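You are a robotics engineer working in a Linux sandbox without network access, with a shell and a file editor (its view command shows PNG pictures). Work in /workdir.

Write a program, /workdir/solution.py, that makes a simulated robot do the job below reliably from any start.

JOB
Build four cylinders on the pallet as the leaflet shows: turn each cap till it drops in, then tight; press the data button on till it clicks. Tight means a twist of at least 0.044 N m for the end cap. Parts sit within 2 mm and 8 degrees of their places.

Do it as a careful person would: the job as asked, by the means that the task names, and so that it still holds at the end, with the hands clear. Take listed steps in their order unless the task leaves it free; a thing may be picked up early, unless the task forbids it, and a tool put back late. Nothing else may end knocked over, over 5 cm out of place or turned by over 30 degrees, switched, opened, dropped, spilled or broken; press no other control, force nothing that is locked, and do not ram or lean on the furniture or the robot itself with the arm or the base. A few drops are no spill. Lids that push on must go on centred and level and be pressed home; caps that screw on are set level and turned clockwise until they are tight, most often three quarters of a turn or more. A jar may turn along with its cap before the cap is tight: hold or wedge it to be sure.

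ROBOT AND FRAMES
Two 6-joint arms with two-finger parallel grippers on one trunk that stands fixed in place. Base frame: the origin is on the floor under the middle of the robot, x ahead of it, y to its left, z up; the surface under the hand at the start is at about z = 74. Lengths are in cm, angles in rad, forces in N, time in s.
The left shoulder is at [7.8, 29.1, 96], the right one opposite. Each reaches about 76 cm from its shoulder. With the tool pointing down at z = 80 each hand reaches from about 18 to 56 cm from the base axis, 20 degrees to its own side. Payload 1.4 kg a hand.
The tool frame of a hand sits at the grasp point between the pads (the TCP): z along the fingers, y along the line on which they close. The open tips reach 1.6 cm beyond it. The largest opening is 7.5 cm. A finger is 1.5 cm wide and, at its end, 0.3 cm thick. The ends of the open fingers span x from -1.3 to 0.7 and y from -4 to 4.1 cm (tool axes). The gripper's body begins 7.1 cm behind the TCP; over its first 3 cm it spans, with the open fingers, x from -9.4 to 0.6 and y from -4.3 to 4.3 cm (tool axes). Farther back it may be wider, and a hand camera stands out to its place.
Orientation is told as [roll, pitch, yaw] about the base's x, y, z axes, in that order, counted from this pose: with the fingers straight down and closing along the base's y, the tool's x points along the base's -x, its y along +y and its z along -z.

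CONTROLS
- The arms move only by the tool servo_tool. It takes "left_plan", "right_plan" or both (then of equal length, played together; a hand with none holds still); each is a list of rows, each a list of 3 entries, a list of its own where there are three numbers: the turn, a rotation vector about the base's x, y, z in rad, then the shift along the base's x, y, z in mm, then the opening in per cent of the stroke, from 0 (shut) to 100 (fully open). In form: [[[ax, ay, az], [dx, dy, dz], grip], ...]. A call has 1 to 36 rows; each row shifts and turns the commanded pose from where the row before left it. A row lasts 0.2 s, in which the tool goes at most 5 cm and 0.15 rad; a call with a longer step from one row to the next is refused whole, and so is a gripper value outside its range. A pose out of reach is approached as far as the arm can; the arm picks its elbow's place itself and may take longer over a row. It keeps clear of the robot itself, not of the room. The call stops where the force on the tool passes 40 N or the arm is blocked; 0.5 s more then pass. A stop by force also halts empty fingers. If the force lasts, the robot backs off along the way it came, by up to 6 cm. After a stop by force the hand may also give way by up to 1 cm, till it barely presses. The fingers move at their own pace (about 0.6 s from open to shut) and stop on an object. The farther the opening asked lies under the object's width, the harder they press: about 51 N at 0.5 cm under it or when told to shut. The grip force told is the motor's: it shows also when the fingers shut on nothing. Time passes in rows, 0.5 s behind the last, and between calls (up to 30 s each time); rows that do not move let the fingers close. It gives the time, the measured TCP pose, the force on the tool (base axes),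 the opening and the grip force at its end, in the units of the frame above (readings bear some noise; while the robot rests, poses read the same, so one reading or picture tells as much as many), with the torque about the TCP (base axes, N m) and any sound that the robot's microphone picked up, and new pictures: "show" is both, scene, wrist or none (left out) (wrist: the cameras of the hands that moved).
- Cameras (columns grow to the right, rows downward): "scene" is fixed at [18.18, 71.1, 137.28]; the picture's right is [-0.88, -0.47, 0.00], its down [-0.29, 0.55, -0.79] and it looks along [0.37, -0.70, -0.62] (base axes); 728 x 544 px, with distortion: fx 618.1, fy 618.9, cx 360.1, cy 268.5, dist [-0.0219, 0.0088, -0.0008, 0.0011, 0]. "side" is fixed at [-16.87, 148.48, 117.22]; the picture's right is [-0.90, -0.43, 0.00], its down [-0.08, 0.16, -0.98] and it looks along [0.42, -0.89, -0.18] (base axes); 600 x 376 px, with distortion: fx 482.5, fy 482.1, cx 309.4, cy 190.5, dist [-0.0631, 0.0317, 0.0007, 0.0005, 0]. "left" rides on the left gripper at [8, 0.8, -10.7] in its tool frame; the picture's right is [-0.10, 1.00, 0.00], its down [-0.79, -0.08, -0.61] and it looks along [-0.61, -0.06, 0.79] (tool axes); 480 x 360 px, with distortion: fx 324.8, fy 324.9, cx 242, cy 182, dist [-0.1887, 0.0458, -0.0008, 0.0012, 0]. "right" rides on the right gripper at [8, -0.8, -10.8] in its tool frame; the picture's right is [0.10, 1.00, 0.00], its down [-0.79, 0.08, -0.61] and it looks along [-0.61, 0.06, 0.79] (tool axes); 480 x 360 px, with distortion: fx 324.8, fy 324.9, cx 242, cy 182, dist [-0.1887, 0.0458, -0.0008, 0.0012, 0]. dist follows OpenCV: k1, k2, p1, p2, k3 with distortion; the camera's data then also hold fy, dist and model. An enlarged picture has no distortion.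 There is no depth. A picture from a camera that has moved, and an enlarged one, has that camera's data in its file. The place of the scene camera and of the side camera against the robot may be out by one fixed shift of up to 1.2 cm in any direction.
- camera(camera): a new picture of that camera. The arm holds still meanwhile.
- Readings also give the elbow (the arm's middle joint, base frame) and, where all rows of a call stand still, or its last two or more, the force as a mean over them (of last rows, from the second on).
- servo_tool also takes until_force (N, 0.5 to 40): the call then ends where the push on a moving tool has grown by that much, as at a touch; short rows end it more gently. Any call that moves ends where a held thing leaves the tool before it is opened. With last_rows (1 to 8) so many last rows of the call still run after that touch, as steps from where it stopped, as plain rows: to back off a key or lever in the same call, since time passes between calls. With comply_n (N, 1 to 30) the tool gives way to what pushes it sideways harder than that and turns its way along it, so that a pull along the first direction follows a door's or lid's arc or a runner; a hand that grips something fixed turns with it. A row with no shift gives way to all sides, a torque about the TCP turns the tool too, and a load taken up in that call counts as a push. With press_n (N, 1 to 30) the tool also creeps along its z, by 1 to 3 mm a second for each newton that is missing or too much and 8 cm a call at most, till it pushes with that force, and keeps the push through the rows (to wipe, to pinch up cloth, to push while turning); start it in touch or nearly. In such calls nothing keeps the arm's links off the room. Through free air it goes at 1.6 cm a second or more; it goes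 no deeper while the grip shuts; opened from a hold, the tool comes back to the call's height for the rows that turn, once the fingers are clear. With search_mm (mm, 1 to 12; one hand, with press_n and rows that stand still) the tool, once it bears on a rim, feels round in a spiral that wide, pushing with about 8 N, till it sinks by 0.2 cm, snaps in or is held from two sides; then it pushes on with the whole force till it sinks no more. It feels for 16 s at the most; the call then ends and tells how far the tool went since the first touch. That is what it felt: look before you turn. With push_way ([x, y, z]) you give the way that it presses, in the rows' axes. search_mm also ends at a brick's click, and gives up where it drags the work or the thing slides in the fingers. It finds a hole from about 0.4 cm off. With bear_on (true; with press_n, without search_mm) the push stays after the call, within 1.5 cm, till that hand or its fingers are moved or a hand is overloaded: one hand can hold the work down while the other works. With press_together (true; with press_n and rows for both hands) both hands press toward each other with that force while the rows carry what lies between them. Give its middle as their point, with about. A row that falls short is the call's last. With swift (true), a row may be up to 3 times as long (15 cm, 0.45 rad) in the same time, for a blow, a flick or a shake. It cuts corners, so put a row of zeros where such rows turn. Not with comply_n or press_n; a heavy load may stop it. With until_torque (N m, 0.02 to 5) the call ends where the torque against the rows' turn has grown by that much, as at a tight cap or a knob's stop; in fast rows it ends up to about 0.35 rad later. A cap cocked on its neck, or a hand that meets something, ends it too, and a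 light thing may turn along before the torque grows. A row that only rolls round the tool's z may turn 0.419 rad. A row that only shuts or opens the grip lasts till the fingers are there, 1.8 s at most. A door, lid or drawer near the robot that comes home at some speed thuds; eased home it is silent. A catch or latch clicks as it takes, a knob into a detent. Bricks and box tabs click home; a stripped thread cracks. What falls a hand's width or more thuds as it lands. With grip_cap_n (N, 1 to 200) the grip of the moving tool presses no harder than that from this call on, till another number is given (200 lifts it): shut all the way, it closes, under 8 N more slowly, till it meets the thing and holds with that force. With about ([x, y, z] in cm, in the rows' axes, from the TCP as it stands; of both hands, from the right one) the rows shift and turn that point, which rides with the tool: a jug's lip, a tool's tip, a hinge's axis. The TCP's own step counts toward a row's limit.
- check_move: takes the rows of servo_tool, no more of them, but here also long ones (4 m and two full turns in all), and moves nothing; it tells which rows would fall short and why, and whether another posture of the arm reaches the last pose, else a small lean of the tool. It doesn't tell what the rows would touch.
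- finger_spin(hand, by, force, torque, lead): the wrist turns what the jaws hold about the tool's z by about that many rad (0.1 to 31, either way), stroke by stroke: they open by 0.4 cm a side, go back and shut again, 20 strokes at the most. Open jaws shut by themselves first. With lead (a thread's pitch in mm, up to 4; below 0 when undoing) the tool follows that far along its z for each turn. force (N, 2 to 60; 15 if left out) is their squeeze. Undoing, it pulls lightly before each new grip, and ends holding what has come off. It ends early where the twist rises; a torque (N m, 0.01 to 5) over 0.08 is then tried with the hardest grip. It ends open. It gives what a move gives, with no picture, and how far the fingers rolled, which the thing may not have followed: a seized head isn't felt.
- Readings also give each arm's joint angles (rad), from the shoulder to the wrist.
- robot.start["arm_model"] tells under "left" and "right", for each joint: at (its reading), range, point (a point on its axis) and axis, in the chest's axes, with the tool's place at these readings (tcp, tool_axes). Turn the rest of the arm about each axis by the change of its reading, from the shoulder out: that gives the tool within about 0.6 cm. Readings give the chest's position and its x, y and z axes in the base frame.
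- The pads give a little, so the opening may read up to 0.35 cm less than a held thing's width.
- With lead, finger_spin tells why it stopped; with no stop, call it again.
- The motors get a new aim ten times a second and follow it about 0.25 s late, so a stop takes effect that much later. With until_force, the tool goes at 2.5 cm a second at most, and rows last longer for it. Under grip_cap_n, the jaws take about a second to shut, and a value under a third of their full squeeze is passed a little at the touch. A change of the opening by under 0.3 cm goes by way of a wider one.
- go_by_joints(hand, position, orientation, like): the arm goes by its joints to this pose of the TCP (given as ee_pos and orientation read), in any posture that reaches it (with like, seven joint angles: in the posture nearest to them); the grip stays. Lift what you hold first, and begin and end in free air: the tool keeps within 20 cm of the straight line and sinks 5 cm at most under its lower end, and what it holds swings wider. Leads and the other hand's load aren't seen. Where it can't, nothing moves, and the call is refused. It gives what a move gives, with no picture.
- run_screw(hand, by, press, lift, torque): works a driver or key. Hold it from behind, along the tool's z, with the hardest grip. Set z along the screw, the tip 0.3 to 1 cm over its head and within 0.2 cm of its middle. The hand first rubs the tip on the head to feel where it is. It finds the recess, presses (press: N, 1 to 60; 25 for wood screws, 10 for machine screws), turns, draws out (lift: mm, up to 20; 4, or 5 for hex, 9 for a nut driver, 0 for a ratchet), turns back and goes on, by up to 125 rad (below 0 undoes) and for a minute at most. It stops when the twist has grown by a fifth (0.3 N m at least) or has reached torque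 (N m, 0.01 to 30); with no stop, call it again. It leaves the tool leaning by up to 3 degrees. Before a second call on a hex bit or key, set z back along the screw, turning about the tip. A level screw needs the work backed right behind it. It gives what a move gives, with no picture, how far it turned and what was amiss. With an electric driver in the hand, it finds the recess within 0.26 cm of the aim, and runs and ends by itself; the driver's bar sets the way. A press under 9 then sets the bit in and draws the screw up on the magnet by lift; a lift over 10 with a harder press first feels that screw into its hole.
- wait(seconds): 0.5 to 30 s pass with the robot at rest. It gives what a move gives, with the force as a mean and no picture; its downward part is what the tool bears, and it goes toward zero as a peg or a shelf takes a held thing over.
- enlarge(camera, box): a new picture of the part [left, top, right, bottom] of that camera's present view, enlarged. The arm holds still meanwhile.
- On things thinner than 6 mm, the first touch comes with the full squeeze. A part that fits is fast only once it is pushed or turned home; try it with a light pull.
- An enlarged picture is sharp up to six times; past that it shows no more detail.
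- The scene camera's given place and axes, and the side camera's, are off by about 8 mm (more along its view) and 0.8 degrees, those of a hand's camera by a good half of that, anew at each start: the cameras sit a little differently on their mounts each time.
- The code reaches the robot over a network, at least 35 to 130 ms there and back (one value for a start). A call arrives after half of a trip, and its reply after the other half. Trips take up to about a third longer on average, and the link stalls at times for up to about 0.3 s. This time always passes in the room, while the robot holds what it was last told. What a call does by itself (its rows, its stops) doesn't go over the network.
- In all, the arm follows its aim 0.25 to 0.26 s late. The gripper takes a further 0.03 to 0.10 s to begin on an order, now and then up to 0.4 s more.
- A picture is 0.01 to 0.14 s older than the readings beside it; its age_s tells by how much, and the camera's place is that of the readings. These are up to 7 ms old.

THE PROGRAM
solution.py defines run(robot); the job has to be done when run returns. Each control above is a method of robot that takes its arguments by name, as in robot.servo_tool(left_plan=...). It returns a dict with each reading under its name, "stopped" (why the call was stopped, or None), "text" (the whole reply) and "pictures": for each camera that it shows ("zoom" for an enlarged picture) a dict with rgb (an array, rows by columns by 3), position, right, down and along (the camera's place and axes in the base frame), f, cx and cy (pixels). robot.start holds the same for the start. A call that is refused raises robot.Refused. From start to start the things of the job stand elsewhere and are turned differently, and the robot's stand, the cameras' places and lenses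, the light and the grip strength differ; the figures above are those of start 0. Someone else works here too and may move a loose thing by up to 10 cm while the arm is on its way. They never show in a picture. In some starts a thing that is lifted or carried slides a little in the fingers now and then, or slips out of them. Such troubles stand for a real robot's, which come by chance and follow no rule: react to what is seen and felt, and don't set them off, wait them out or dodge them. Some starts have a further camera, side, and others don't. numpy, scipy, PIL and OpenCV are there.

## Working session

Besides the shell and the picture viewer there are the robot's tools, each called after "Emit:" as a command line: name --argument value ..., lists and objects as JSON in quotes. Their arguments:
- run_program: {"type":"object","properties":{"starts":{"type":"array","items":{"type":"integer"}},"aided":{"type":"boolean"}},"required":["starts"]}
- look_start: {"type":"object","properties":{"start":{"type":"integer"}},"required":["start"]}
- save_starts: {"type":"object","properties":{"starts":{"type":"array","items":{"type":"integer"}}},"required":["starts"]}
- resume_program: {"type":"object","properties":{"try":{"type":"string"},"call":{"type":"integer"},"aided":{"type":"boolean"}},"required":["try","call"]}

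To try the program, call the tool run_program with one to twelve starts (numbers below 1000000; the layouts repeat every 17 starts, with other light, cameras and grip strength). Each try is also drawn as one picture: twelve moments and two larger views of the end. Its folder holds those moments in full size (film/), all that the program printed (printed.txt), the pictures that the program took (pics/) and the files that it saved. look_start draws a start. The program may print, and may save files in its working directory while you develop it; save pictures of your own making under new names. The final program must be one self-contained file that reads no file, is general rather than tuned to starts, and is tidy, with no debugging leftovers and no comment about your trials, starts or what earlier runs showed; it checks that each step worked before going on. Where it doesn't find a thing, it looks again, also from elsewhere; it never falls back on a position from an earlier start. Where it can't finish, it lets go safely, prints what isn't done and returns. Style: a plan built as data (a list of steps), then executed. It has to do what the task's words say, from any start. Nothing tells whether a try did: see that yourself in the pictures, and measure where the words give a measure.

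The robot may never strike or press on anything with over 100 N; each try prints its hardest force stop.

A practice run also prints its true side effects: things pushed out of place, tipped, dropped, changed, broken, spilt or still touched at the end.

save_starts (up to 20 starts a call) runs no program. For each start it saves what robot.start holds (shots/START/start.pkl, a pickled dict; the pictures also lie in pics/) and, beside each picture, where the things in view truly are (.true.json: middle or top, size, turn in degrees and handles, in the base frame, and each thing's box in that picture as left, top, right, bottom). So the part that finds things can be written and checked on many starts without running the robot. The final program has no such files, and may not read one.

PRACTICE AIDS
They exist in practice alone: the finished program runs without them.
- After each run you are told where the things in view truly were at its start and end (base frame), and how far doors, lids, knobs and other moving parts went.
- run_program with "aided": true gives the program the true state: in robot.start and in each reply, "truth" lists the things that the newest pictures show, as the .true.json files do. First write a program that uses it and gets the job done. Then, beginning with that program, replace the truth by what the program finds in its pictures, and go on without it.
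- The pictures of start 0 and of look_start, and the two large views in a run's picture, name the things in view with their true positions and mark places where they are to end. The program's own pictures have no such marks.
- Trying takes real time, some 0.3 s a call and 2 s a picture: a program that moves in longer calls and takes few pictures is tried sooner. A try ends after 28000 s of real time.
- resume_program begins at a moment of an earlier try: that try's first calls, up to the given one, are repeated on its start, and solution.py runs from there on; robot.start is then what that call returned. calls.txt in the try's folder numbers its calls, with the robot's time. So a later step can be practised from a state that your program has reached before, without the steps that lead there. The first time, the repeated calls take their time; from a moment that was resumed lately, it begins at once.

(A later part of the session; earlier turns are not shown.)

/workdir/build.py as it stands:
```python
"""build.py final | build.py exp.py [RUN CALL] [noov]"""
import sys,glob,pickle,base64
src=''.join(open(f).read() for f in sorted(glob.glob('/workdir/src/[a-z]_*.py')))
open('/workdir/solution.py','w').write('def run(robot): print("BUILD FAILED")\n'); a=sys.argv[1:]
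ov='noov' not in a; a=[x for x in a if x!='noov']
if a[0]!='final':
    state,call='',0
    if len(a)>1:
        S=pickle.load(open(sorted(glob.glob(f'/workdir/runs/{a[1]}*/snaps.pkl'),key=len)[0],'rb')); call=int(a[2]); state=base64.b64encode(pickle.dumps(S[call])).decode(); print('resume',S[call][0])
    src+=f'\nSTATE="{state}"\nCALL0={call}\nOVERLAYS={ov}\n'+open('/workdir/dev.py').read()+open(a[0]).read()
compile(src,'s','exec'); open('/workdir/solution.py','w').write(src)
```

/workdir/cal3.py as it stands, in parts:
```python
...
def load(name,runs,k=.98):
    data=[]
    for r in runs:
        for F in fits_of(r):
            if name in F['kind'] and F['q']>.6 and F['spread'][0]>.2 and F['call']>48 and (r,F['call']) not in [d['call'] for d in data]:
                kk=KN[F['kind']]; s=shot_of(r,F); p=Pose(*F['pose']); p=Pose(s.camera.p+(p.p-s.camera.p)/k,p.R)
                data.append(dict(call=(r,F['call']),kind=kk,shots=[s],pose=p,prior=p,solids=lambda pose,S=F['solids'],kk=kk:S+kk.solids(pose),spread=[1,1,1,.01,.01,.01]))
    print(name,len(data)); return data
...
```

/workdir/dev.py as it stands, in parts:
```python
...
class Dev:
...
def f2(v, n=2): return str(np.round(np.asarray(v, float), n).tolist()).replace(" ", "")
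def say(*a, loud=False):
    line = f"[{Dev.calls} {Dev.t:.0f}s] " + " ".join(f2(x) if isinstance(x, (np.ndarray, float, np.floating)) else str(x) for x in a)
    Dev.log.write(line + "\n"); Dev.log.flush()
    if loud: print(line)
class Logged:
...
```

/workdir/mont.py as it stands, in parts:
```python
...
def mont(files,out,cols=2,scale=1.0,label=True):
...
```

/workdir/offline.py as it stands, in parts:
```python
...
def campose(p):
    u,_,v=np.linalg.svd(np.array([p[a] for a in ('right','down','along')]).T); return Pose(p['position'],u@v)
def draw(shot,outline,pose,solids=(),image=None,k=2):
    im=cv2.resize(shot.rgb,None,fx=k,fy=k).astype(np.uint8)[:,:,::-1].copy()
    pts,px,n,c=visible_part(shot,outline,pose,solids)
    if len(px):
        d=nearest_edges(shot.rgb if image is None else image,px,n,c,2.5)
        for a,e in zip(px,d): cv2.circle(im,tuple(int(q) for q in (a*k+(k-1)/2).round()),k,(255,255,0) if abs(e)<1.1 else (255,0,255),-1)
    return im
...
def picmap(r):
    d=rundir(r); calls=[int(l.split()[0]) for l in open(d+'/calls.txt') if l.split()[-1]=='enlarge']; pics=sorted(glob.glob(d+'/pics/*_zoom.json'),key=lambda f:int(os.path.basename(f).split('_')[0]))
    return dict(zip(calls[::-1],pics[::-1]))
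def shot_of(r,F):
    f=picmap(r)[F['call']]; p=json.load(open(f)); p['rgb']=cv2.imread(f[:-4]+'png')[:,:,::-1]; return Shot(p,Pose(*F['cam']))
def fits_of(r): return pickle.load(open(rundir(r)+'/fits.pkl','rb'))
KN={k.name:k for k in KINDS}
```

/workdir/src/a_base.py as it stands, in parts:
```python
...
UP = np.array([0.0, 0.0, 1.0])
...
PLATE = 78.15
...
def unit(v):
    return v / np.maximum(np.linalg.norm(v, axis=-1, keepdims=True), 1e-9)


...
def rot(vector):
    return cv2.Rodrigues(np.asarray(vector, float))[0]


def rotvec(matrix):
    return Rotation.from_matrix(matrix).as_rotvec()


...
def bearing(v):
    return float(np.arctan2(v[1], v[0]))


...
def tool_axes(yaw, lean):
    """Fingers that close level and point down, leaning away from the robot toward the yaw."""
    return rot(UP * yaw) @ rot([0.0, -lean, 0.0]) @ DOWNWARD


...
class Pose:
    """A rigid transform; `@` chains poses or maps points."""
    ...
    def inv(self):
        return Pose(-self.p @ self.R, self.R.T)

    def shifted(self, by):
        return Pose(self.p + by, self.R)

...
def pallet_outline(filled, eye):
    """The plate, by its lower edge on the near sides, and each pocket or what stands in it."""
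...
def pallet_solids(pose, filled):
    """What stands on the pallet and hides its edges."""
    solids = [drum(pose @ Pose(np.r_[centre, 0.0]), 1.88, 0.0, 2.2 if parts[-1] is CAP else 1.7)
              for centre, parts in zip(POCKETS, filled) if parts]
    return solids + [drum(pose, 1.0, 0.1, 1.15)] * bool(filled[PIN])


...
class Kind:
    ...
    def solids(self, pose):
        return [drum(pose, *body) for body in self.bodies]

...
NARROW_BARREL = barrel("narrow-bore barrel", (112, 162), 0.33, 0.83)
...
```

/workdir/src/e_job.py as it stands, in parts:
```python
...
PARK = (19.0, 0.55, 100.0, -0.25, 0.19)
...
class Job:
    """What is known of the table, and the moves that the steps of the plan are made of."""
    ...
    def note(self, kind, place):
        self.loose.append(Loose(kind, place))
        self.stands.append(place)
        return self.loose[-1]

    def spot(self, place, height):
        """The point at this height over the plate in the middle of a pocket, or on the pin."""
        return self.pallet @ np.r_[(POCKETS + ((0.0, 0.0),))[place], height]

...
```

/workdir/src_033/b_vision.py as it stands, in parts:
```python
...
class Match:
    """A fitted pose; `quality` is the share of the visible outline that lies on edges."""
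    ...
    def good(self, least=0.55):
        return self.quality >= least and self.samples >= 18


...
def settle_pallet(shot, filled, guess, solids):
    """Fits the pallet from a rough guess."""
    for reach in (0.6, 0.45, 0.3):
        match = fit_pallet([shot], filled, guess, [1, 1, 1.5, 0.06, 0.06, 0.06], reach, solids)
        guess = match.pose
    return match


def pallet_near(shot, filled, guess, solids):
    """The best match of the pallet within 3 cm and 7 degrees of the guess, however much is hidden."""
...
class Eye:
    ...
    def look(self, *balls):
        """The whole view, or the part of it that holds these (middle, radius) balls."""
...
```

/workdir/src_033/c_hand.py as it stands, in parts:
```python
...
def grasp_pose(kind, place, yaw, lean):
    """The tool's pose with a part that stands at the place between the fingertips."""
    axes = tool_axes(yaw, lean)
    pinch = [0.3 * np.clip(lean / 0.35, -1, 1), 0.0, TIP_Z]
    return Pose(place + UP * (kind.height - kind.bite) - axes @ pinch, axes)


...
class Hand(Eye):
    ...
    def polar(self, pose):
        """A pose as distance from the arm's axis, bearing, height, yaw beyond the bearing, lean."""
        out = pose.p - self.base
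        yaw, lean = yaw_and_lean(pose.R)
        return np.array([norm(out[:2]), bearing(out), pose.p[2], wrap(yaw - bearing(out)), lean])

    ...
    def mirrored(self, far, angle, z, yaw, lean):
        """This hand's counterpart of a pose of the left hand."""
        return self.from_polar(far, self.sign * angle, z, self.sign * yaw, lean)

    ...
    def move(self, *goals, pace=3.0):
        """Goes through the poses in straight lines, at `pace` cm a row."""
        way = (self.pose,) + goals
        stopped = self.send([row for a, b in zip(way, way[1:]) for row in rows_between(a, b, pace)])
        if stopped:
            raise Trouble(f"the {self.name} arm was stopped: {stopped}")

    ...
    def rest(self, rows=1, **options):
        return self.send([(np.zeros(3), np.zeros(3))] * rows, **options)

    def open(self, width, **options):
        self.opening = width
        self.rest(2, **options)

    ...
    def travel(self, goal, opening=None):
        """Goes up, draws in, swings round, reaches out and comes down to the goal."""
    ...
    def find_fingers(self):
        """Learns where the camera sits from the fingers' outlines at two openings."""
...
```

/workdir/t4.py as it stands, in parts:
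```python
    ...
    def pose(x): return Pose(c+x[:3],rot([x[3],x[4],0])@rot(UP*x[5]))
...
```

```bash
cd /workdir; ls runs | tail -12; ls runs/033_start2 | head -20; grep -n "^\[32[0-9] " runs/033_start2/log.txt | cut -c1-260 | head -40; grep -n "^\[40[5-9] " runs/033_start2/log.txt | cut -c1-330 | head -40
```

```text
031_start3
031_start5
031_start7
032_start1
033_start1
033_start10
033_start13
033_start2
033_start5
033_start7
034_start5
035_start5
calls.txt
film
film.png
fits.pkl
log.txt
pics
printed.txt
snaps.pkl
solution.py
612:[320 287s]   fit 320 narrow-bore barrel [44.55,-5.08,74.04] moved [-0.07,0.01,0.04] tilt [0.4,-1.1] q 0.92 165
613:[320 287s]   level r q [0.588,0.754,0.0,1.424,0.691,1.541,-0.012] skew [2.4,-1.73,-0.44] sag 0.46 T
614:[321 289s]     r 4 d [0.21,-1.35,-3.34] w [0.01,0.01,-0.0] -> [44.28,-5.58,78.45] F [0.1,0.8,1.5] T [-0.06,0.03,-0.02] g 5.61 0.2  
615:[322 289s]   fit 322 narrow-bore barrel [44.53,-5.22,74.08] moved [-0.09,0.02,0.08] tilt [0.0,-0.2] q 0.84 167
616:[322 289s]   level r q [0.553,0.796,0.0,1.497,0.578,1.524,-0.037] skew [2.59,-1.62,-0.5] sag 0.38 T
617:[323 290s]     r 3 d [0.02,0.22,-1.95] w [0.01,0.01,0.0] -> [44.31,-5.47,76.49] F [-8.5,-2.7,1.1] T [-0.03,-0.11,-0.07] g 5.61 0.0  
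618:[323 290s] grasp err [-0.03,-0.1,-0.03]
619:[324 292s]     r 6 d [0.0,0.0,0.0] w [0.0,0.0,0.0] -> [44.25,-5.43,76.39] F [0.1,0.4,0.6] T [-0.06,0.02,0.01] g 3.89 27.8 {'grip_cap_n': 30.0} 
620:[325 294s]     r 3 d [-0.3,-0.22,2.47] w [0.0,0.0,0.0] -> [43.86,-5.82,77.99] F [0.5,0.9,-0.9] T [-0.01,-0.01,-0.05] g 3.89 28.1  
621:[326 294s]   fit 326 narrow-bore barrel [44.15,-5.61,75.6] moved [-0.03,0.02,0.01] tilt [0.6,0.2] q 0.84 145
622:[326 294s] grip [0.12,0.0,1.49] [-0.29,0.0,-0.96] 3.89
623:[327 296s]     r 11 d [9.99,0.93,6.29] w [0.0,-0.02,-0.12] -> [53.59,-4.86,84.47] F [-4.7,-2.6,1.0] T [0.07,0.04,0.03] g 3.89 28.3  
624:[328 296s]   fit 328 pallet [58.09,-9.81,78.36] moved [-0.14,0.04,0.21] yaw 7.86 tilt [-0.1,-0.0] q 0.24 224
625:[328 296s]   fit 328 pallet [61.17,-10.06,78.29] moved [-0.03,-0.17,0.14] yaw 16.15 tilt [2.4,0.2] q 0.41 254
626:[328 296s]   fit 328 pallet [61.29,-10.08,78.14] moved [0.12,-0.02,-0.15] yaw 15.63 tilt [3.2,1.9] q 0.4 254
627:[328 296s]   fit 328 pallet [61.28,-10.08,78.14] moved [-0.01,0.0,0.01] yaw 15.68 tilt [3.3,1.8] q 0.4 254
628:[328 296s]   fit 328 pallet [61.0,-9.83,78.3] moved [-0.17,0.03,0.15] yaw 14.49 tilt [0.4,-1.7] q 0.34 253
629:[328 296s]   fit 328 pallet [60.93,-9.83,78.37] moved [-0.07,-0.0,0.07] yaw 14.55 tilt [1.0,-1.6] q 0.35 251
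630:[328 296s]   fit 328 pallet [60.67,-9.84,78.63] moved [-0.26,-0.01,0.26] yaw 14.82 tilt [3.2,-1.1] q 0.33 246
631:[328 296s]   fit 328 pallet [61.41,-9.8,77.9] moved [0.16,-0.15,-0.25] yaw 13.13 tilt [-0.4,-0.1] q 0.33 259
632:[328 296s]   fit 328 pallet [61.27,-9.91,78.0] moved [-0.14,-0.11,0.1] yaw 14.41 tilt [0.4,-0.5] q 0.35 259
633:[328 296s]   fit 328 pallet [61.24,-9.94,78.04] moved [-0.03,-0.03,0.04] yaw 14.74 tilt [0.6,-0.6] q 0.35 259
634:[328 296s]   fit 328 pallet [59.54,-8.74,78.4] moved [-0.57,0.11,0.25] yaw 2.7 tilt [1.2,0.1] q 0.32 241
635:[328 296s]   fit 328 pallet [59.47,-8.73,78.46] moved [-0.08,0.01,0.06] yaw 2.86 tilt [1.2,0.0] q 0.31 243
636:[328 296s]   fit 328 pallet [59.44,-8.72,78.53] moved [-0.03,0.01,0.06] yaw 2.87 tilt [1.4,-0.5] q 0.31 241
637:[328 296s] TROUBLE the pallet is not where it was
638:[329 299s]     r 3 d [0.0,0.0,0.0] w [0.0,0.0,0.0] -> [53.35,-5.03,82.82] F [6.7,3.5,-1.4] T [-0.02,0.03,0.0] g 3.89 28.1  
790:[405 375s]     r 3 d [-0.18,-0.19,2.49] w [0.0,0.0,0.0] -> [41.84,4.88,78.63] F [1.8,2.1,-0.3] T [0.01,-0.01,0.0] g 3.92 29.1  
791:[406 375s]   fit 406 wide-bore barrel [41.94,4.92,75.85] moved [-0.12,-0.01,-0.13] tilt [-0.2,0.3] q 0.88 153
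792:[406 375s] grip [0.26,0.0,1.39] [-0.21,0.01,-0.98] 3.92
793:[407 380s]     r 20 d [14.04,-20.64,6.09] w [-0.0,0.0,-0.5] -> [55.45,-15.69,85.0] F [-5.2,-2.5,0.3] T [0.07,-0.04,0.04] g 3.92 29.0  right hand out of reach, approached as far as the arm can: row 20 (row 20: the arm can't take that pose from this posture; short by 0.5 cm and 0.017 rad)
794:[408 380s]   fit 408 pallet [58.62,-9.53,78.05] moved [0.01,0.11,-0.1] yaw 8.2 tilt [0.0,0.0] q 0.23 271
795:[408 380s]   fit 408 pallet [58.7,-9.66,78.35] moved [-0.21,0.05,0.2] yaw 13.89 tilt [-0.2,0.2] q 0.25 281
796:[408 380s]   fit 408 pallet [58.75,-9.65,78.34] moved [0.05,0.01,-0.01] yaw 13.83 tilt [-1.1,0.1] q 0.25 280
797:[408 380s]   fit 408 pallet [58.74,-9.65,78.32] moved [-0.01,0.0,-0.02] yaw 13.69 tilt [-0.8,0.3] q 0.23 281
798:[408 380s]   fit 408 pallet [56.18,-9.59,78.52] moved [-0.09,-0.15,0.37] yaw 3.94 tilt [-0.1,2.9] q 0.24 308
799:[408 380s]   fit 408 pallet [56.12,-9.67,78.7] moved [-0.06,-0.08,0.18] yaw 3.43 tilt [1.2,5.0] q 0.25 304
800:[408 380s]   fit 408 pallet [56.15,-9.63,78.68] moved [0.03,0.04,-0.02] yaw 2.75 tilt [0.8,5.9] q 0.25 304
801:[408 380s]   fit 408 pallet [59.75,-9.59,78.17] moved [0.04,-0.04,0.02] yaw 12.72 tilt [0.2,-1.2] q 0.26 245
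802:[408 380s]   fit 408 pallet [59.83,-9.56,78.12] moved [0.08,0.03,-0.05] yaw 13.23 tilt [-0.6,-2.2] q 0.28 245
803:[408 380s]   fit 408 pallet [59.79,-9.57,78.17] moved [-0.04,-0.01,0.05] yaw 13.39 tilt [-0.2,-2.3] q 0.27 245
804:[408 380s]   fit 408 pallet [58.7,-9.66,78.37] moved [-0.08,0.09,0.22] yaw 13.99 tilt [-0.4,0.1] q 0.26 282
805:[408 380s]   fit 408 pallet [58.7,-9.68,78.53] moved [0.0,-0.02,0.16] yaw 13.35 tilt [-2.5,0.4] q 0.27 278
806:[408 380s]   fit 408 pallet [58.7,-9.68,78.53] moved [0.0,-0.0,-0.0] yaw 13.32 tilt [-2.8,0.2] q 0.27 277
807:[408 380s] TROUBLE the pallet is not where it was
808:[409 383s]     r 3 d [0.0,0.0,0.0] w [0.0,0.0,0.0] -> [55.59,-15.81,84.71] F [3.3,0.9,-0.6] T [-0.04,0.13,-0.01] g 3.92 29.4  
```

```bash
cd /workdir; cat offline.py; ls runs/033_start2/pics | sed -n 1,10p; ls runs/033_start2/pics | wc -l; cat mont.py
```

```text
"""helpers to use src/ offline"""
import glob,json,pickle,os
src=''.join(open(f).read() for f in sorted(glob.glob('/workdir/src/[a-z]_*.py')))
exec(compile(src,'src','exec'))
def pic(run,n):
    f=glob.glob(f'{run}/pics/{n:03d}_*.json')[0]; p=json.load(open(f)); p['rgb']=cv2.imread(f[:-4]+'png')[:,:,::-1]; return p
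def campose(p):
    u,_,v=np.linalg.svd(np.array([p[a] for a in ('right','down','along')]).T); return Pose(p['position'],u@v)
def draw(shot,outline,pose,solids=(),image=None,k=2):
    im=cv2.resize(shot.rgb,None,fx=k,fy=k).astype(np.uint8)[:,:,::-1].copy()
    pts,px,n,c=visible_part(shot,outline,pose,solids)
    if len(px):
        d=nearest_edges(shot.rgb if image is None else image,px,n,c,2.5)
        for a,e in zip(px,d): cv2.circle(im,tuple(int(q) for q in (a*k+(k-1)/2).round()),k,(255,255,0) if abs(e)<1.1 else (255,0,255),-1)
    return im
def rundir(r): return sorted(glob.glob(f'/workdir/runs/{r}*'),key=len)[0]
@functools.lru_cache(None)
def picmap(r):
    d=rundir(r); calls=[int(l.split()[0]) for l in open(d+'/calls.txt') if l.split()[-1]=='enlarge']; pics=sorted(glob.glob(d+'/pics/*_zoom.json'),key=lambda f:int(os.path.basename(f).split('_')[0]))
    return dict(zip(calls[::-1],pics[::-1]))
def shot_of(r,F):
    f=picmap(r)[F['call']]; p=json.load(open(f)); p['rgb']=cv2.imread(f[:-4]+'png')[:,:,::-1]; return Shot(p,Pose(*F['cam']))
def fits_of(r): return pickle.load(open(rundir(r)+'/fits.pkl','rb'))
KN={k.name:k for k in KINDS}
000_left.json
000_left.png
000_right.json
000_right.png
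000_scene.json
000_scene.png
000_side.json
000_side.png
003_zoom.json
003_zoom.png
564
import sys,cv2,numpy as np
def mont(files,out,cols=2,scale=1.0,label=True):
    ims=[cv2.imread(f) if isinstance(f,str) else f for f in files]
    h=max(i.shape[0] for i in ims); w=max(i.shape[1] for i in ims)
    rows=(len(ims)+cols-1)//cols
    M=np.zeros((rows*h,cols*w,3),np.uint8)
    for k,i in enumerate(ims):
        r,c=divmod(k,cols); M[r*h:r*h+i.shape[0],c*w:c*w+i.shape[1]]=i
        if label and isinstance(files[k],str): cv2.putText(M,files[k].split('/')[-1][:-4],(c*w+3,r*h+int(14/scale)),0,0.5/scale,(255,0,255),max(1,int(1/scale)))
    if scale!=1: M=cv2.resize(M,None,fx=scale,fy=scale,interpolation=cv2.INTER_AREA)
    cv2.imwrite(out,M)
if __name__=='__main__':
    mont(sys.argv[4:],sys.argv[1],int(sys.argv[2]),float(sys.argv[3]))
```

```bash
cd /workdir; cat > an8.py <<'E'
import sys
exec(open('offline.py').read())
from mont import mont
ims=[]
for a in sys.argv[1:]:
    r,c=a.split(':'); c=int(c)
    F=[f for f in fits_of(r) if f['call']==c and f['kind']=='pallet'][0]
    s=shot_of(r,F); filled=[[KN[n] for n in f] for f in F['filled']]; P=Pose(*F['guess'])
    ims.append(draw(s,pallet_outline(filled,P.inv()@s.camera.p),P,pallet_solids(P,filled)+F['solids']))
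mont(ims,'m.png',2,0.75)
E
python3 an8.py 033_start2:328 033_start2:408 033_start2:441 033_start2:475; grep -n "pallet \[" runs/033_start2/log.txt | awk '$NF>0' | grep -v "q 0.[234]" | cut -c1-150 | sed -n 1,200p | awk 'NR%3==0' | tail -40; tail -30 runs/033_start2/printed.txt | cut -c1-400
```

```text
410:[231 195s]   fit 231 pallet [57.38,-10.33,76.92] moved [0.31,0.23,-0.01] yaw 8.18 tilt [1.7,1.5] q 0.92 154
415:[233 195s]   fit 232 pallet [58.46,-9.79,79.01] moved [-0.0,-0.0,0.0] yaw 7.97 tilt [-1.4,-0.5] q 0.95 210
422:[236 200s]   fit 235 pallet [58.18,-9.85,78.18] moved [-0.09,-0.01,0.03] yaw 8.06 tilt [0.1,0.2] q 0.96 192
431:[239 202s]   fit 238 pallet [58.18,-9.85,78.12] moved [-0.0,-0.0,-0.0] yaw 8.12 tilt [0.2,0.1] q 0.81 238
445:[245 206s]   fit 244 pallet [58.24,-9.93,78.2] moved [0.02,-0.05,0.05] yaw 8.01 tilt [-0.0,0.1] q 0.93 190
454:[248 208s]   fit 247 pallet [58.2,-9.93,78.09] moved [0.01,0.02,-0.01] yaw 8.22 tilt [-0.1,0.1] q 0.9 230
469:[254 212s]   fit 253 pallet [58.17,-9.88,78.15] moved [-0.05,0.02,0.0] yaw 8.09 tilt [0.2,0.0] q 0.94 186
477:[257 214s]   fit 256 pallet [58.14,-9.75,78.17] moved [0.01,0.02,-0.02] yaw 8.35 tilt [-0.2,0.1] q 0.88 223
491:[263 218s]   fit 262 pallet [58.12,-9.74,78.15] moved [-0.02,0.06,0.0] yaw 8.26 tilt [0.2,0.1] q 0.93 189
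499:[266 220s]   fit 265 pallet [58.16,-9.74,78.15] moved [0.02,0.03,-0.02] yaw 8.43 tilt [-0.2,-0.0] q 0.87 229
514:[272 225s]   fit 271 pallet [58.23,-9.91,78.19] moved [0.06,-0.04,0.04] yaw 7.98 tilt [-0.2,-0.1] q 0.91 190
522:[275 227s]   fit 274 pallet [58.11,-9.82,78.06] moved [-0.0,-0.01,0.01] yaw 7.98 tilt [-0.1,0.4] q 0.93 230
536:[281 231s]   fit 280 pallet [58.14,-9.8,78.12] moved [-0.01,0.02,-0.03] yaw 8.13 tilt [0.1,0.1] q 0.92 191
544:[284 232s]   fit 283 pallet [58.15,-9.79,78.13] moved [0.0,0.02,-0.01] yaw 8.38 tilt [-0.1,-0.0] q 0.88 230
557:[290 237s]   fit 289 pallet [58.22,-9.91,78.17] moved [0.08,-0.14,0.02] yaw 8.05 tilt [0.2,-0.0] q 0.94 195
565:[293 239s]   fit 292 pallet [58.24,-9.96,78.14] moved [0.0,0.02,-0.01] yaw 8.26 tilt [-0.1,0.0] q 0.88 234
579:[300 244s]   fit 299 pallet [58.21,-9.86,78.19] moved [0.02,0.06,0.04] yaw 8.05 tilt [0.1,-0.1] q 0.92 242
642:[333 304s]   fit 333 pallet [52.26,-23.61,78.64] moved [-0.15,0.06,0.14] yaw 44.19 tilt [-2.9,-0.4] q 0.16 359
650:[336 304s]   fit 336 pallet [52.61,-23.74,78.51] moved [-0.42,0.1,0.48] yaw 43.47 tilt [-1.9,4.0] q 0.15 363
653:[337 304s]   fit 337 pallet [56.21,-21.63,75.7] moved [0.36,0.03,-0.03] yaw 65.68 tilt [1.8,0.9] q 0.11 365
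656:[338 304s]   fit 338 pallet [52.19,-23.4,78.56] moved [-0.54,0.12,0.41] yaw 49.92 tilt [-1.8,-5.0] q 0.16 359
661:[342 312s]   fit 342 pallet [59.78,-7.7,77.52] moved [1.05,-0.75,-0.63] yaw 8.83 tilt [0.3,-1.2] q 0.96 348
690:[361 337s]   fit 361 pallet [58.69,-10.0,77.88] moved [0.16,0.03,-0.27] yaw 8.19 tilt [0.4,0.4] q 0.99 201
694:[363 337s]   fit 362 pallet [58.97,-9.84,78.45] moved [0.24,0.11,0.3] yaw 8.23 tilt [-0.5,-0.2] q 0.98 201
701:[366 341s]   fit 365 pallet [58.73,-9.79,78.11] moved [-0.03,0.0,0.02] yaw 8.18 tilt [0.3,-0.1] q 0.88 238
714:[372 346s]   fit 371 pallet [58.66,-9.68,78.16] moved [-0.03,0.11,0.01] yaw 8.33 tilt [0.0,0.1] q 0.9 190
722:[375 348s]   fit 374 pallet [58.63,-9.66,78.1] moved [-0.02,0.0,0.02] yaw 8.34 tilt [0.0,-0.1] q 0.87 240
735:[381 352s]   fit 380 pallet [58.67,-9.67,78.2] moved [0.07,-0.04,0.05] yaw 8.34 tilt [-0.2,-0.1] q 0.91 195
743:[384 354s]   fit 383 pallet [58.68,-9.78,78.2] moved [-0.05,0.01,0.04] yaw 8.18 tilt [-0.0,-0.2] q 0.82 242
756:[390 358s]   fit 389 pallet [58.72,-9.73,78.14] moved [0.07,-0.05,-0.01] yaw 8.32 tilt [-0.1,-0.0] q 0.89 196
764:[393 359s]   fit 392 pallet [58.65,-9.68,78.15] moved [-0.05,0.01,0.04] yaw 8.39 tilt [0.3,0.1] q 0.85 241
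812:[414 389s]   fit 414 pallet [51.88,-23.74,79.24] moved [-1.09,0.11,1.09] yaw 47.69 tilt [0.6,0.0] q 0.18 378
815:[415 389s]   fit 415 pallet [60.28,-25.67,77.67] moved [0.27,-0.03,-0.48] yaw -78.27 tilt [-0.8,-1.5] q 0.13 393
818:[416 389s]   fit 416 pallet [52.77,-23.9,78.47] moved [-0.19,0.04,0.42] yaw 44.76 tilt [-0.3,4.4] q 0.14 393
821:[417 389s]   fit 417 pallet [46.69,-26.48,79.16] moved [0.56,0.0,-0.65] yaw 83.99 tilt [-2.5,4.4] q 0.15 404
824:[418 389s]   fit 418 pallet [51.78,-24.58,77.53] moved [0.47,0.11,-0.58] yaw -0.97 tilt [0.4,3.1] q 0.16 401
827:[419 389s]   fit 419 pallet [51.38,-26.22,76.21] moved [-0.5,0.03,0.06] yaw 82.08 tilt [3.8,0.5] q 0.17 408
832:[423 397s]   fit 423 pallet [60.03,-7.96,78.14] moved [0.32,-0.16,-0.01] yaw 8.66 tilt [0.0,0.1] q 0.91 354
876:[446 432s]   fit 446 pallet [52.46,-23.61,78.66] moved [-0.59,0.02,0.51] yaw 45.31 tilt [-1.5,-0.2] q 0.16 392
883:[448 432s]   fit 448 pallet [52.64,-23.39,78.46] moved [0.08,-0.0,-0.0] yaw 46.15 tilt [-3.9,-0.1] q 0.18 388
narrow-bore barrel at pocket 4: the pallet is not where it was
wide-bore barrel at pocket 2: the pallet is not where it was
wide-bore barrel at pocket 2: the pallet is not where it was
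wide-bore barrel at pocket 2: the pallet is not where it was
[475 471s] GAVE UP 6 wide-bore barrel at pocket 2 the pallet is not where it was
[475 471s] real 639.1 cpu 55.55
```

View /workdir/m.png

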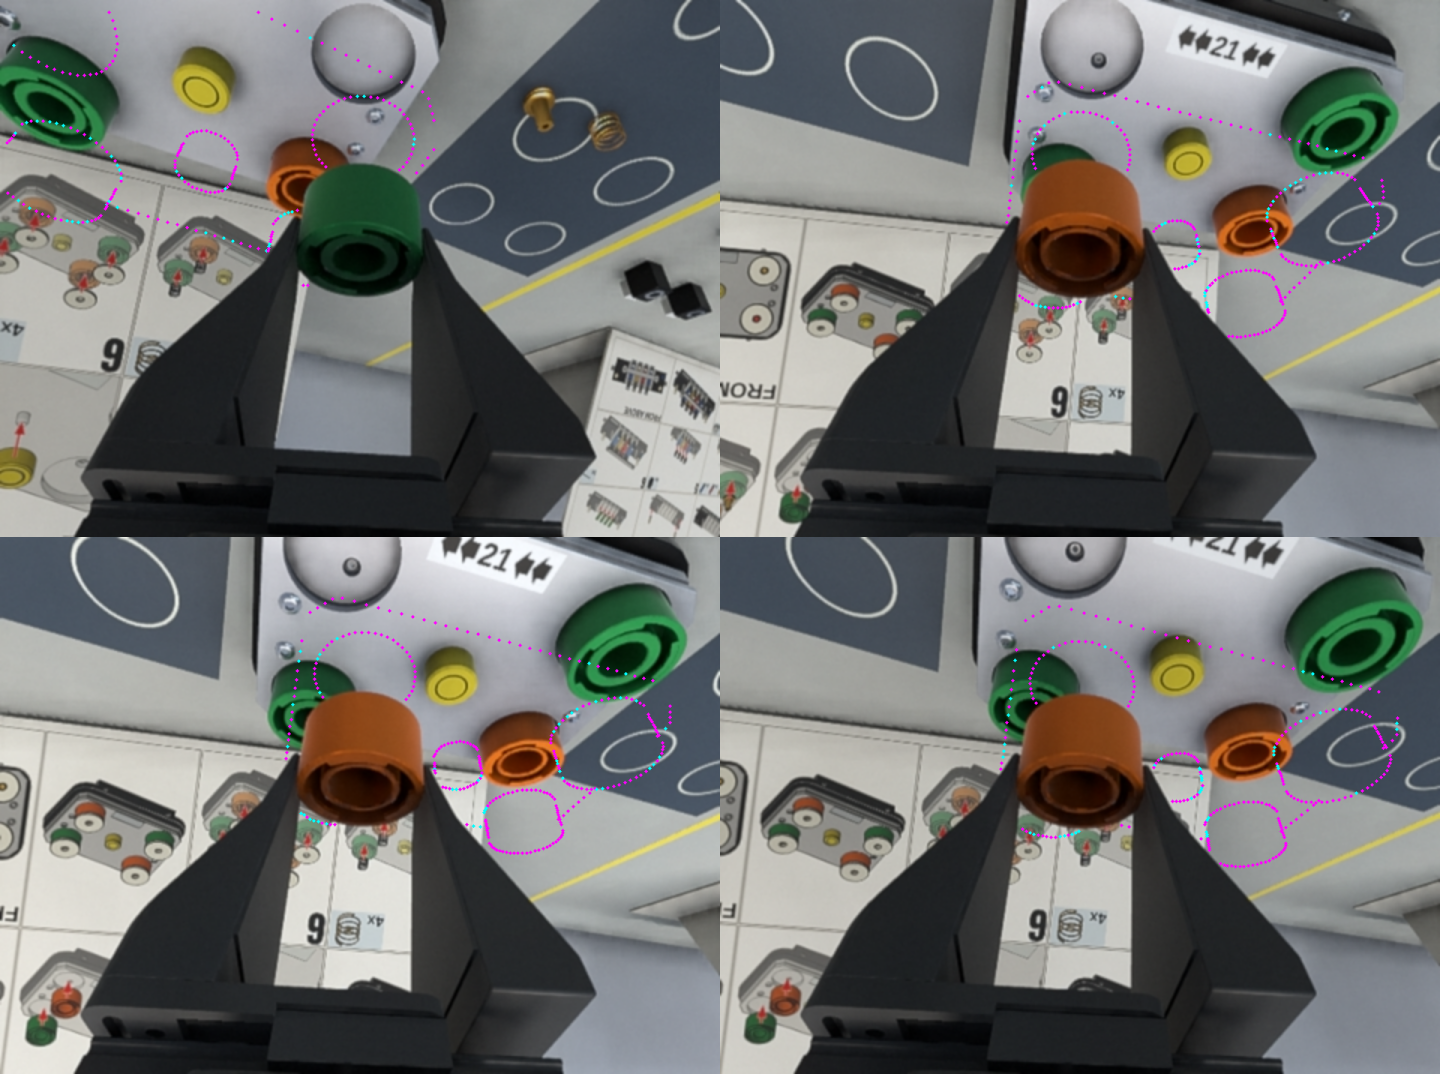

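```bash
cd /workdir; cat > an9.py <<'E'
exec(open('offline.py').read())
r='033_start2'
for c in (299,326,328,361,406,408,441,475):
    f=picmap(r)[c]; p=json.load(open(f)); T=campose(p)
    F=[x for x in fits_of(r) if x['call']==c][0]
    print(c,{k:v for k,v in p.items() if k not in('right','down','along')}, 'along',np.round(p['along'],3),'| used',F['cam'][0].round(2),F['cam'][1][:,2].round(3))
E
python3 an9.py; grep -n "^\[\(35[5-9]\|36[0-3]\|43[7-9]\|44[0-2]\|47[3-5]\) " runs/033_start2/log.txt | grep -v "q 0.[1234]" | cut -c1-330; sed -n 325,331p runs/033_start2/calls.txt
```

```text
299 {'position': [50.3, -19.01, 87.17], 'f': 269.8, 'cx': 243.6, 'cy': 180.6, 'age_s': 0.016} along [ 0.846  0.296 -0.443] | used [ 50.82 -18.51  86.72] [ 0.868  0.286 -0.405]
326 {'position': [35.98, -12.73, 86.36], 'f': 800.8, 'cx': 253.5, 'cy': 256.6, 'age_s': 0.026} along [ 0.594  0.529 -0.606] | used [ 36.03 -12.01  85.73] [ 0.63   0.517 -0.579]
328 {'position': [44.82, -10.78, 92.72], 'f': 269.8, 'cx': 243.6, 'cy': 180.6, 'age_s': 0.028} along [ 0.658  0.448 -0.604] | used [ 44.96 -10.07  92.08] [ 0.693  0.432 -0.577]
361 {'position': [45.88, -9.78, 90.86], 'f': 269.8, 'cx': 243.6, 'cy': 180.6, 'age_s': 0.015} along [ 0.703  0.478 -0.527] | used [46.12 -9.06 90.31] [ 0.734  0.463 -0.497]
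406 {'position': [35.82, -2.91, 87.74], 'f': 787.8, 'cx': 255.8, 'cy': 248.9, 'age_s': 0.016} along [ 0.456  0.595 -0.662] | used [35.62 -2.13 86.68] [ 0.5    0.583 -0.64 ]
408 {'position': [46.46, -19.63, 94.21], 'f': 269.8, 'cx': 243.6, 'cy': 180.6, 'age_s': 0.028} along [ 0.676  0.298 -0.674] | used [ 46.64 -18.86  93.14] [ 0.709  0.266 -0.653]
441 {'position': [47.22, -18.39, 92.92], 'f': 269.8, 'cx': 243.6, 'cy': 180.6, 'age_s': 0.02} along [ 0.731  0.325 -0.599] | used [ 47.49 -17.69  92.24] [ 0.762  0.301 -0.573]
475 {'position': [47.34, -18.34, 92.3], 'f': 269.8, 'cx': 243.6, 'cy': 180.6, 'age_s': 0.045} along [ 0.723  0.322 -0.611] | used [ 47.58 -17.64  91.59] [ 0.756  0.297 -0.583]
681:[355 329s]     r 4 d [0.19,0.18,-2.54] w [-0.0,0.0,-0.0] -> [35.18,-0.92,76.43] F [-0.2,-0.3,0.8] T [0.01,0.02,0.01] g 5.59 0.0  
682:[355 329s] grasp err [-0.08,0.01,-0.04]
683:[356 332s]     r 6 d [0.0,0.0,0.0] w [0.0,0.0,0.0] -> [35.19,-0.91,76.44] F [-1.2,-1.5,0.4] T [0.0,-0.02,0.02] g 3.89 27.8 {'grip_cap_n': 30.0} 
684:[357 333s]     r 3 d [-0.35,-0.35,2.45] w [0.0,0.0,0.0] -> [34.91,-1.16,78.37] F [0.6,0.8,-1.2] T [0.04,-0.04,0.01] g 3.89 28.2  
685:[358 333s]   fit 358 narrow-bore barrel [35.19,-0.91,76.01] moved [-0.11,0.01,0.02] tilt [0.2,0.1] q 0.81 149
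686:[358 333s] grip [0.32,0.01,1.54] [-0.39,-0.0,-0.92] 3.89
687:[359 337s]     r 15 d [20.43,-2.16,5.79] w [0.0,-0.0,-0.29] -> [55.16,-3.22,85.1] F [-4.3,-2.5,-0.1] T [0.05,0.05,0.04] g 3.89 28.4  
688:[360 337s]     r 1 d [0.26,-0.06,-0.88] w [-0.0,0.01,-0.0] -> [55.19,-3.56,83.43] F [-9.7,-4.0,-1.7] T [0.01,-0.06,-0.06] g 3.89 27.7  
690:[361 337s]   fit 361 pallet [58.69,-10.0,77.88] moved [0.16,0.03,-0.27] yaw 8.19 tilt [0.4,0.4] q 0.99 201
691:[361 337s]   fit 361 pallet [58.69,-10.0,77.88] moved [0.0,-0.0,-0.0] yaw 8.19 tilt [0.4,0.4] q 0.99 201
692:[361 337s]   fit 361 pallet [58.69,-10.0,77.88] moved [0.0,0.0,-0.0] yaw 8.19 tilt [0.4,0.4] q 0.99 201
693:[361 337s]   level r q [0.48,1.199,0.0,0.536,1.058,1.525,-0.007] skew [2.13,-2.2,-0.31] sag 0.72 P
694:[363 337s]   fit 362 pallet [58.97,-9.84,78.45] moved [0.24,0.11,0.3] yaw 8.23 tilt [-0.5,-0.2] q 0.98 201
695:[363 337s]   fit 362 pallet [58.95,-9.84,78.47] moved [-0.02,-0.01,0.02] yaw 8.07 tilt [-0.5,-0.2] q 0.97 336
696:[363 337s]   level r q [0.48,1.199,0.0,0.536,1.058,1.525,-0.007] skew [2.08,-1.67,-0.28] sag 0.41 P
697:[363 337s]   fit 363 narrow-bore barrel [55.72,-3.28,81.37] moved [0.01,-0.0,-0.02] tilt [0.4,0.2] q 0.85 149
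698:[363 337s] grip [0.31,-0.0,1.56] [-0.39,0.0,-0.92] 3.89
854:[437 418s]     r 6 d [0.0,0.0,0.0] w [0.0,0.0,0.0] -> [35.19,-0.84,76.64] F [0.2,0.4,0.9] T [0.0,0.02,-0.01] g 3.9 29.4 {'grip_cap_n': 30.0} 
855:[438 419s]     r 3 d [-0.27,-0.27,2.47] w [0.0,0.0,0.0] -> [34.85,-1.15,78.5] F [0.7,0.1,-1.3] T [0.02,-0.02,0.01] g 3.9 28.8  
856:[439 419s]   fit 439 wide-bore barrel [34.96,-1.07,75.91] moved [-0.07,-0.0,0.04] tilt [0.4,0.5] q 0.85 155
857:[439 419s] grip [0.37,0.01,1.59] [-0.3,-0.0,-0.95] 3.9
858:[440 424s]     r 20 d [22.46,-12.92,5.82] w [0.0,-0.0,-0.48] -> [56.88,-14.15,84.53] F [-7.5,-1.8,-0.6] T [-0.01,0.03,-0.05] g 3.9 28.7  
872:[441 424s] TROUBLE the pallet is not where it was
873:[442 427s]     r 3 d [0.0,0.0,0.0] w [0.0,0.0,0.0] -> [57.06,-14.14,84.43] F [-0.4,0.2,-0.0] T [-0.04,-0.02,0.01] g 3.9 28.7  
924:[473 466s]   fit 473 wide-bore barrel [34.77,-1.31,75.84] moved [-0.07,-0.01,0.01] tilt [0.8,0.5] q 0.84 152
925:[473 466s] grip [0.3,0.01,1.54] [-0.3,-0.0,-0.95] 3.9
926:[474 471s]     r 20 d [22.52,-12.8,5.95] w [0.01,-0.01,-0.48] -> [56.91,-14.11,83.73] F [-1.8,-0.6,-1.3] T [-0.04,0.07,0.02] g 3.9 28.1  
940:[475 471s] TROUBLE the pallet is not where it was
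941:[475 471s] GAVE UP 6 wide-bore barrel at pocket 2 the pallet is not where it was
942:[475 471s] real 639.1 cpu 55.55
325 293.6 s servo_tool
326 293.6 s enlarge
327 296.5 s servo_tool
328 296.6 s enlarge
329 298.6 s servo_tool
330 300.0 s servo_tool
331 304.2 s servo_tool
```

```bash
cd /workdir; cat > an10.py <<'E'
import sys
exec(open('offline.py').read())
for a in sys.argv[1:]:
    r,c=a.split(':'); c=int(c)
    F=[f for f in fits_of(r) if f['call']==c and f['kind']=='pallet'][0]
    s=shot_of(r,F); filled=[[KN[n] for n in f] for f in F['filled']]; P=Pose(*F['guess'])
    best=Match(P)
    for d in (3,4,5,6):
        out=unit(s.camera.axis*[1,1,0])
        m=pallet_near(s,filled,P.shifted(-d*out),F['solids'])
        if m.quality>best.quality: best=m
    for k in range(3): best=settle_pallet(s,filled,best.pose,F['solids'])
    print(c,best.quality,best.samples,(best.pose.p-P.p).round(2),np.degrees(rotvec(best.pose.R@P.R.T)).round(1))
E
python3 an10.py 033_start2:328 033_start2:408 033_start2:441 033_start2:475; grep -n "level r" runs/033_start2/log.txt | cut -c1-150 | sed -n '1,400p' | awk 'NR%4==0' | tail -32
```

```text
328 0.9464285714285714 224 [-1.77 -1.24 -2.53] [-2.8  4.1  0.1]
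408 0.36585365853658536 287 [-4.18 -1.16 -1.38] [4.6 6.9 4.7]
441 0.9205298013245033 302 [-3.38 -2.39 -1.74] [-1.6  3.1 -0.6]
475 0.9217687074829932 294 [-3.95 -2.37 -2.45] [-2.1  4.2 -0.4]
107:[89 49s]   level r q [0.377,1.103,0.0,0.728,0.833,1.534,0.002] skew [1.53,-1.91,-0.36] sag 0.55 P
130:[100 57s]   level r q [0.354,1.004,0.0,1.056,0.62,1.527,-0.016] skew [1.65,-2.06,-0.42] sag 0.65 P
160:[112 65s]   level r q [0.361,1.159,0.0,0.595,1.019,1.531,-0.005] skew [1.8,-1.94,-0.48] sag 0.52 P
210:[141 112s]   level r q [0.845,0.963,0.0,1.133,0.464,1.525,-0.014] skew [1.78,-1.55,-0.44] sag 0.39 T
236:[157 130s]   level r q [0.433,1.178,0.0,0.742,0.637,1.536,-0.005] skew [1.31,-1.72,-0.13] sag 0.58 P
264:[169 138s]   level r q [0.435,1.162,0.0,0.775,0.623,1.539,-0.005] skew [1.3,-1.8,-0.13] sag 0.55 P
292:[181 146s]   level r q [0.428,1.162,0.0,0.784,0.621,1.534,-0.009] skew [1.46,-1.27,-0.23] sag 0.63 P
320:[193 154s]   level r q [0.429,1.168,0.0,0.785,0.614,1.536,-0.007] skew [1.38,-1.63,-0.18] sag 0.6 P
348:[205 162s]   level r q [0.431,1.159,0.0,0.787,0.618,1.538,-0.003] skew [1.34,-1.58,-0.14] sag 0.53 P
384:[218 172s]   level r q [0.431,1.148,0.0,0.775,0.649,1.538,-0.005] skew [1.39,-1.5,-0.18] sag 0.51 P
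418:[233 195s]   level r q [0.243,1.147,0.0,0.609,0.909,1.529,-0.003] skew [1.25,-1.81,-0.09] sag 0.56 P
447:[245 206s]   level r q [0.25,1.096,0.0,0.895,0.654,1.532,0.003] skew [1.19,-1.9,-0.06] sag 0.53 P
478:[257 214s]   level r q [0.251,1.112,0.0,0.86,0.689,1.538,0.003] skew [1.09,-1.78,-0.0] sag 0.54 P
508:[269 223s]   level r q [0.255,1.089,0.0,0.899,0.653,1.541,0.007] skew [1.12,-2.3,-0.03] sag 0.57 P
538:[281 231s]   level r q [0.255,1.093,0.0,0.894,0.661,1.541,0.007] skew [1.05,-1.93,0.01] sag 0.57 P
566:[293 239s]   level r q [0.255,1.126,0.0,0.813,0.73,1.552,0.002] skew [1.19,-1.87,-0.06] sag 0.54 P
616:[322 289s]   level r q [0.553,0.796,0.0,1.497,0.578,1.524,-0.037] skew [2.59,-1.62,-0.5] sag 0.38 T
693:[361 337s]   level r q [0.48,1.199,0.0,0.536,1.058,1.525,-0.007] skew [2.13,-2.2,-0.31] sag 0.72 P
716:[372 346s]   level r q [0.468,1.056,0.0,0.925,0.798,1.525,-0.016] skew [2.16,-1.91,-0.32] sag 0.41 P
744:[384 354s]   level r q [0.469,1.073,0.0,0.888,0.826,1.525,-0.012] skew [2.23,-1.83,-0.34] sag 0.38 P
773:[397 363s]   level r q [0.471,1.07,0.0,0.846,0.881,1.525,-0.012] skew [2.15,-1.79,-0.31] sag 0.35 P
848:[433 413s]   level r q [0.756,0.557,0.0,1.759,0.548,1.506,-0.016] skew [2.64,-1.47,-0.36] sag 0.31 T
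915:[467 458s]   level r q [0.77,0.63,0.0,1.754,0.478,1.525,-0.01] skew [2.72,-1.68,-0.39] sag 0.32 T
```

```bash
cd /workdir; ls runs/033_start2/film; python3 -c "
import cv2,glob
fs=sorted(glob.glob('runs/033_start2/film/*'))
print([ (f.split('/')[-1],cv2.imread(f).shape) for f in fs if f.endswith('png')][-4:])
im=cv2.imread('runs/033_start2/film.png'); print(im.shape)
"; tail -c 1500 runs/033_start2/printed.txt
```

```text
00_0s.png
01_23s.png
02_49s.png
03_67s.png
04_96s.png
05_126s.png
06_160s.png
07_206s.png
08_257s.png
09_304s.png
10_380s.png
11_471s.png
[('08_257s.png', (400, 640, 3)), ('09_304s.png', (400, 640, 3)), ('10_380s.png', (400, 640, 3)), ('11_471s.png', (400, 640, 3))]
(1000, 1280, 3)
narrow-bore barrel at pocket 4: the pallet is not where it was
wide-bore barrel at pocket 2: the pallet is not where it was
wide-bore barrel at pocket 2: the pallet is not where it was
wide-bore barrel at pocket 2: the pallet is not where it was
[475 471s] GAVE UP 6 wide-bore barrel at pocket 2 the pallet is not where it was
[475 471s] real 639.1 cpu 55.55
```

View /workdir/runs/033_start2/film.png

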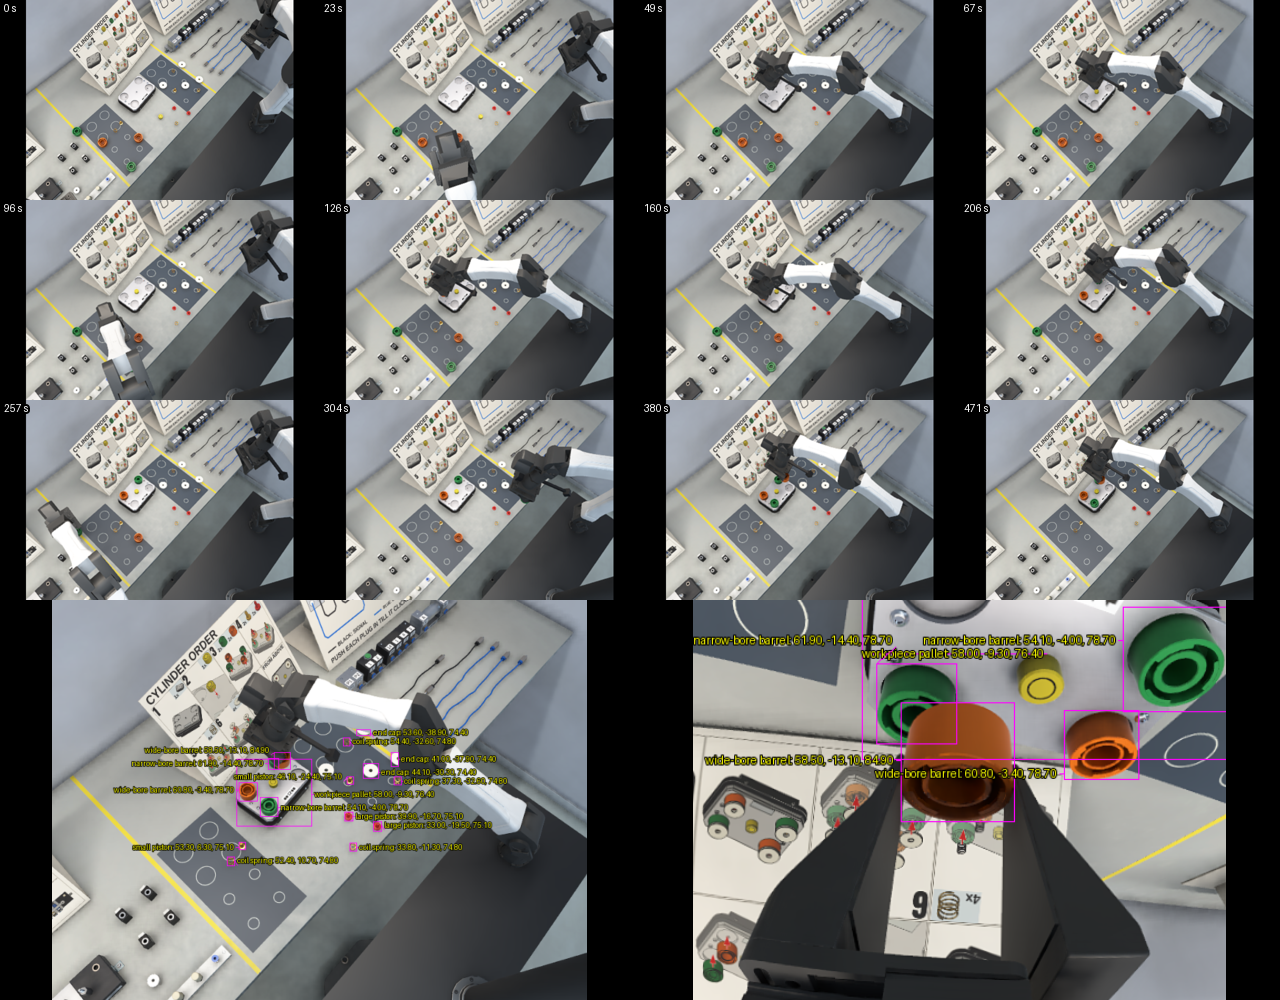

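```bash
cd /workdir; cat > y3.py <<'E'
def run(robot):
    robot=Logged(robot); Dev.most=150; Dev.longest=400
    job=Job(robot); h=job.hands[1]
    for hand in job.hands: hand.travel(hand.mirrored(*PARK))
    h.find_fingers()
    job.pallet=Pose([58.2,-9.85,PLATE],rot(UP*np.radians(8.1)))
    def see(tag):
        s=h.look(); best=Match(job.pallet); out=unit(s.camera.axis*[1,1,0])
        for d in (0,3,5):
            if not best.good(0.8):
                m=pallet_near(s,job.filled,job.pallet.shifted(-d*out),h.solids())
                if m.quality>best.quality: best=m
        say('SEE',tag,'tcp',h.reading.p,'q',f2(h.reply['right_joint angles'],3),'off',best.pose.p-job.pallet.p,np.degrees(rotvec(best.pose.R@job.pallet.R.T)),best.quality,loud=True)
    for place,lean,frm in ((3,0.3,[44.3,-5.4,80.0]),(1,0.2,[41.9,4.9,80.0])):
        frm=np.array(frm)
        h.travel(Pose(frm+UP*2,tool_axes(bearing(frm-h.base),lean)),4.0)
        above=job.spot(place,3.6)
        g=grasp_pose(NARROW_BARREL,above,bearing(above-h.base),lean)
        a,b=h.polar(h.pose),h.polar(g); say('goal',g.p,b,loud=True)
        mv=h.move; first=[True]
        def once(*a,**k):
            if first[0]: first[0]=False; mv(*a,**k)
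        h.move=once
        try: h.travel(g)
        except Trouble as t: say(t,loud=True)
        h.move=mv
        see('at once')
        for k in range(2):
            h.note(robot.wait(seconds=0.5)); see('wait')
        for k in range(2):
            h.rest(3); see('rest')
        h.move(h.pose.shifted(-UP*1.0),pace=0.5); see('down')
E
python3 build.py y3.py noov
```

```text
(no output)
```

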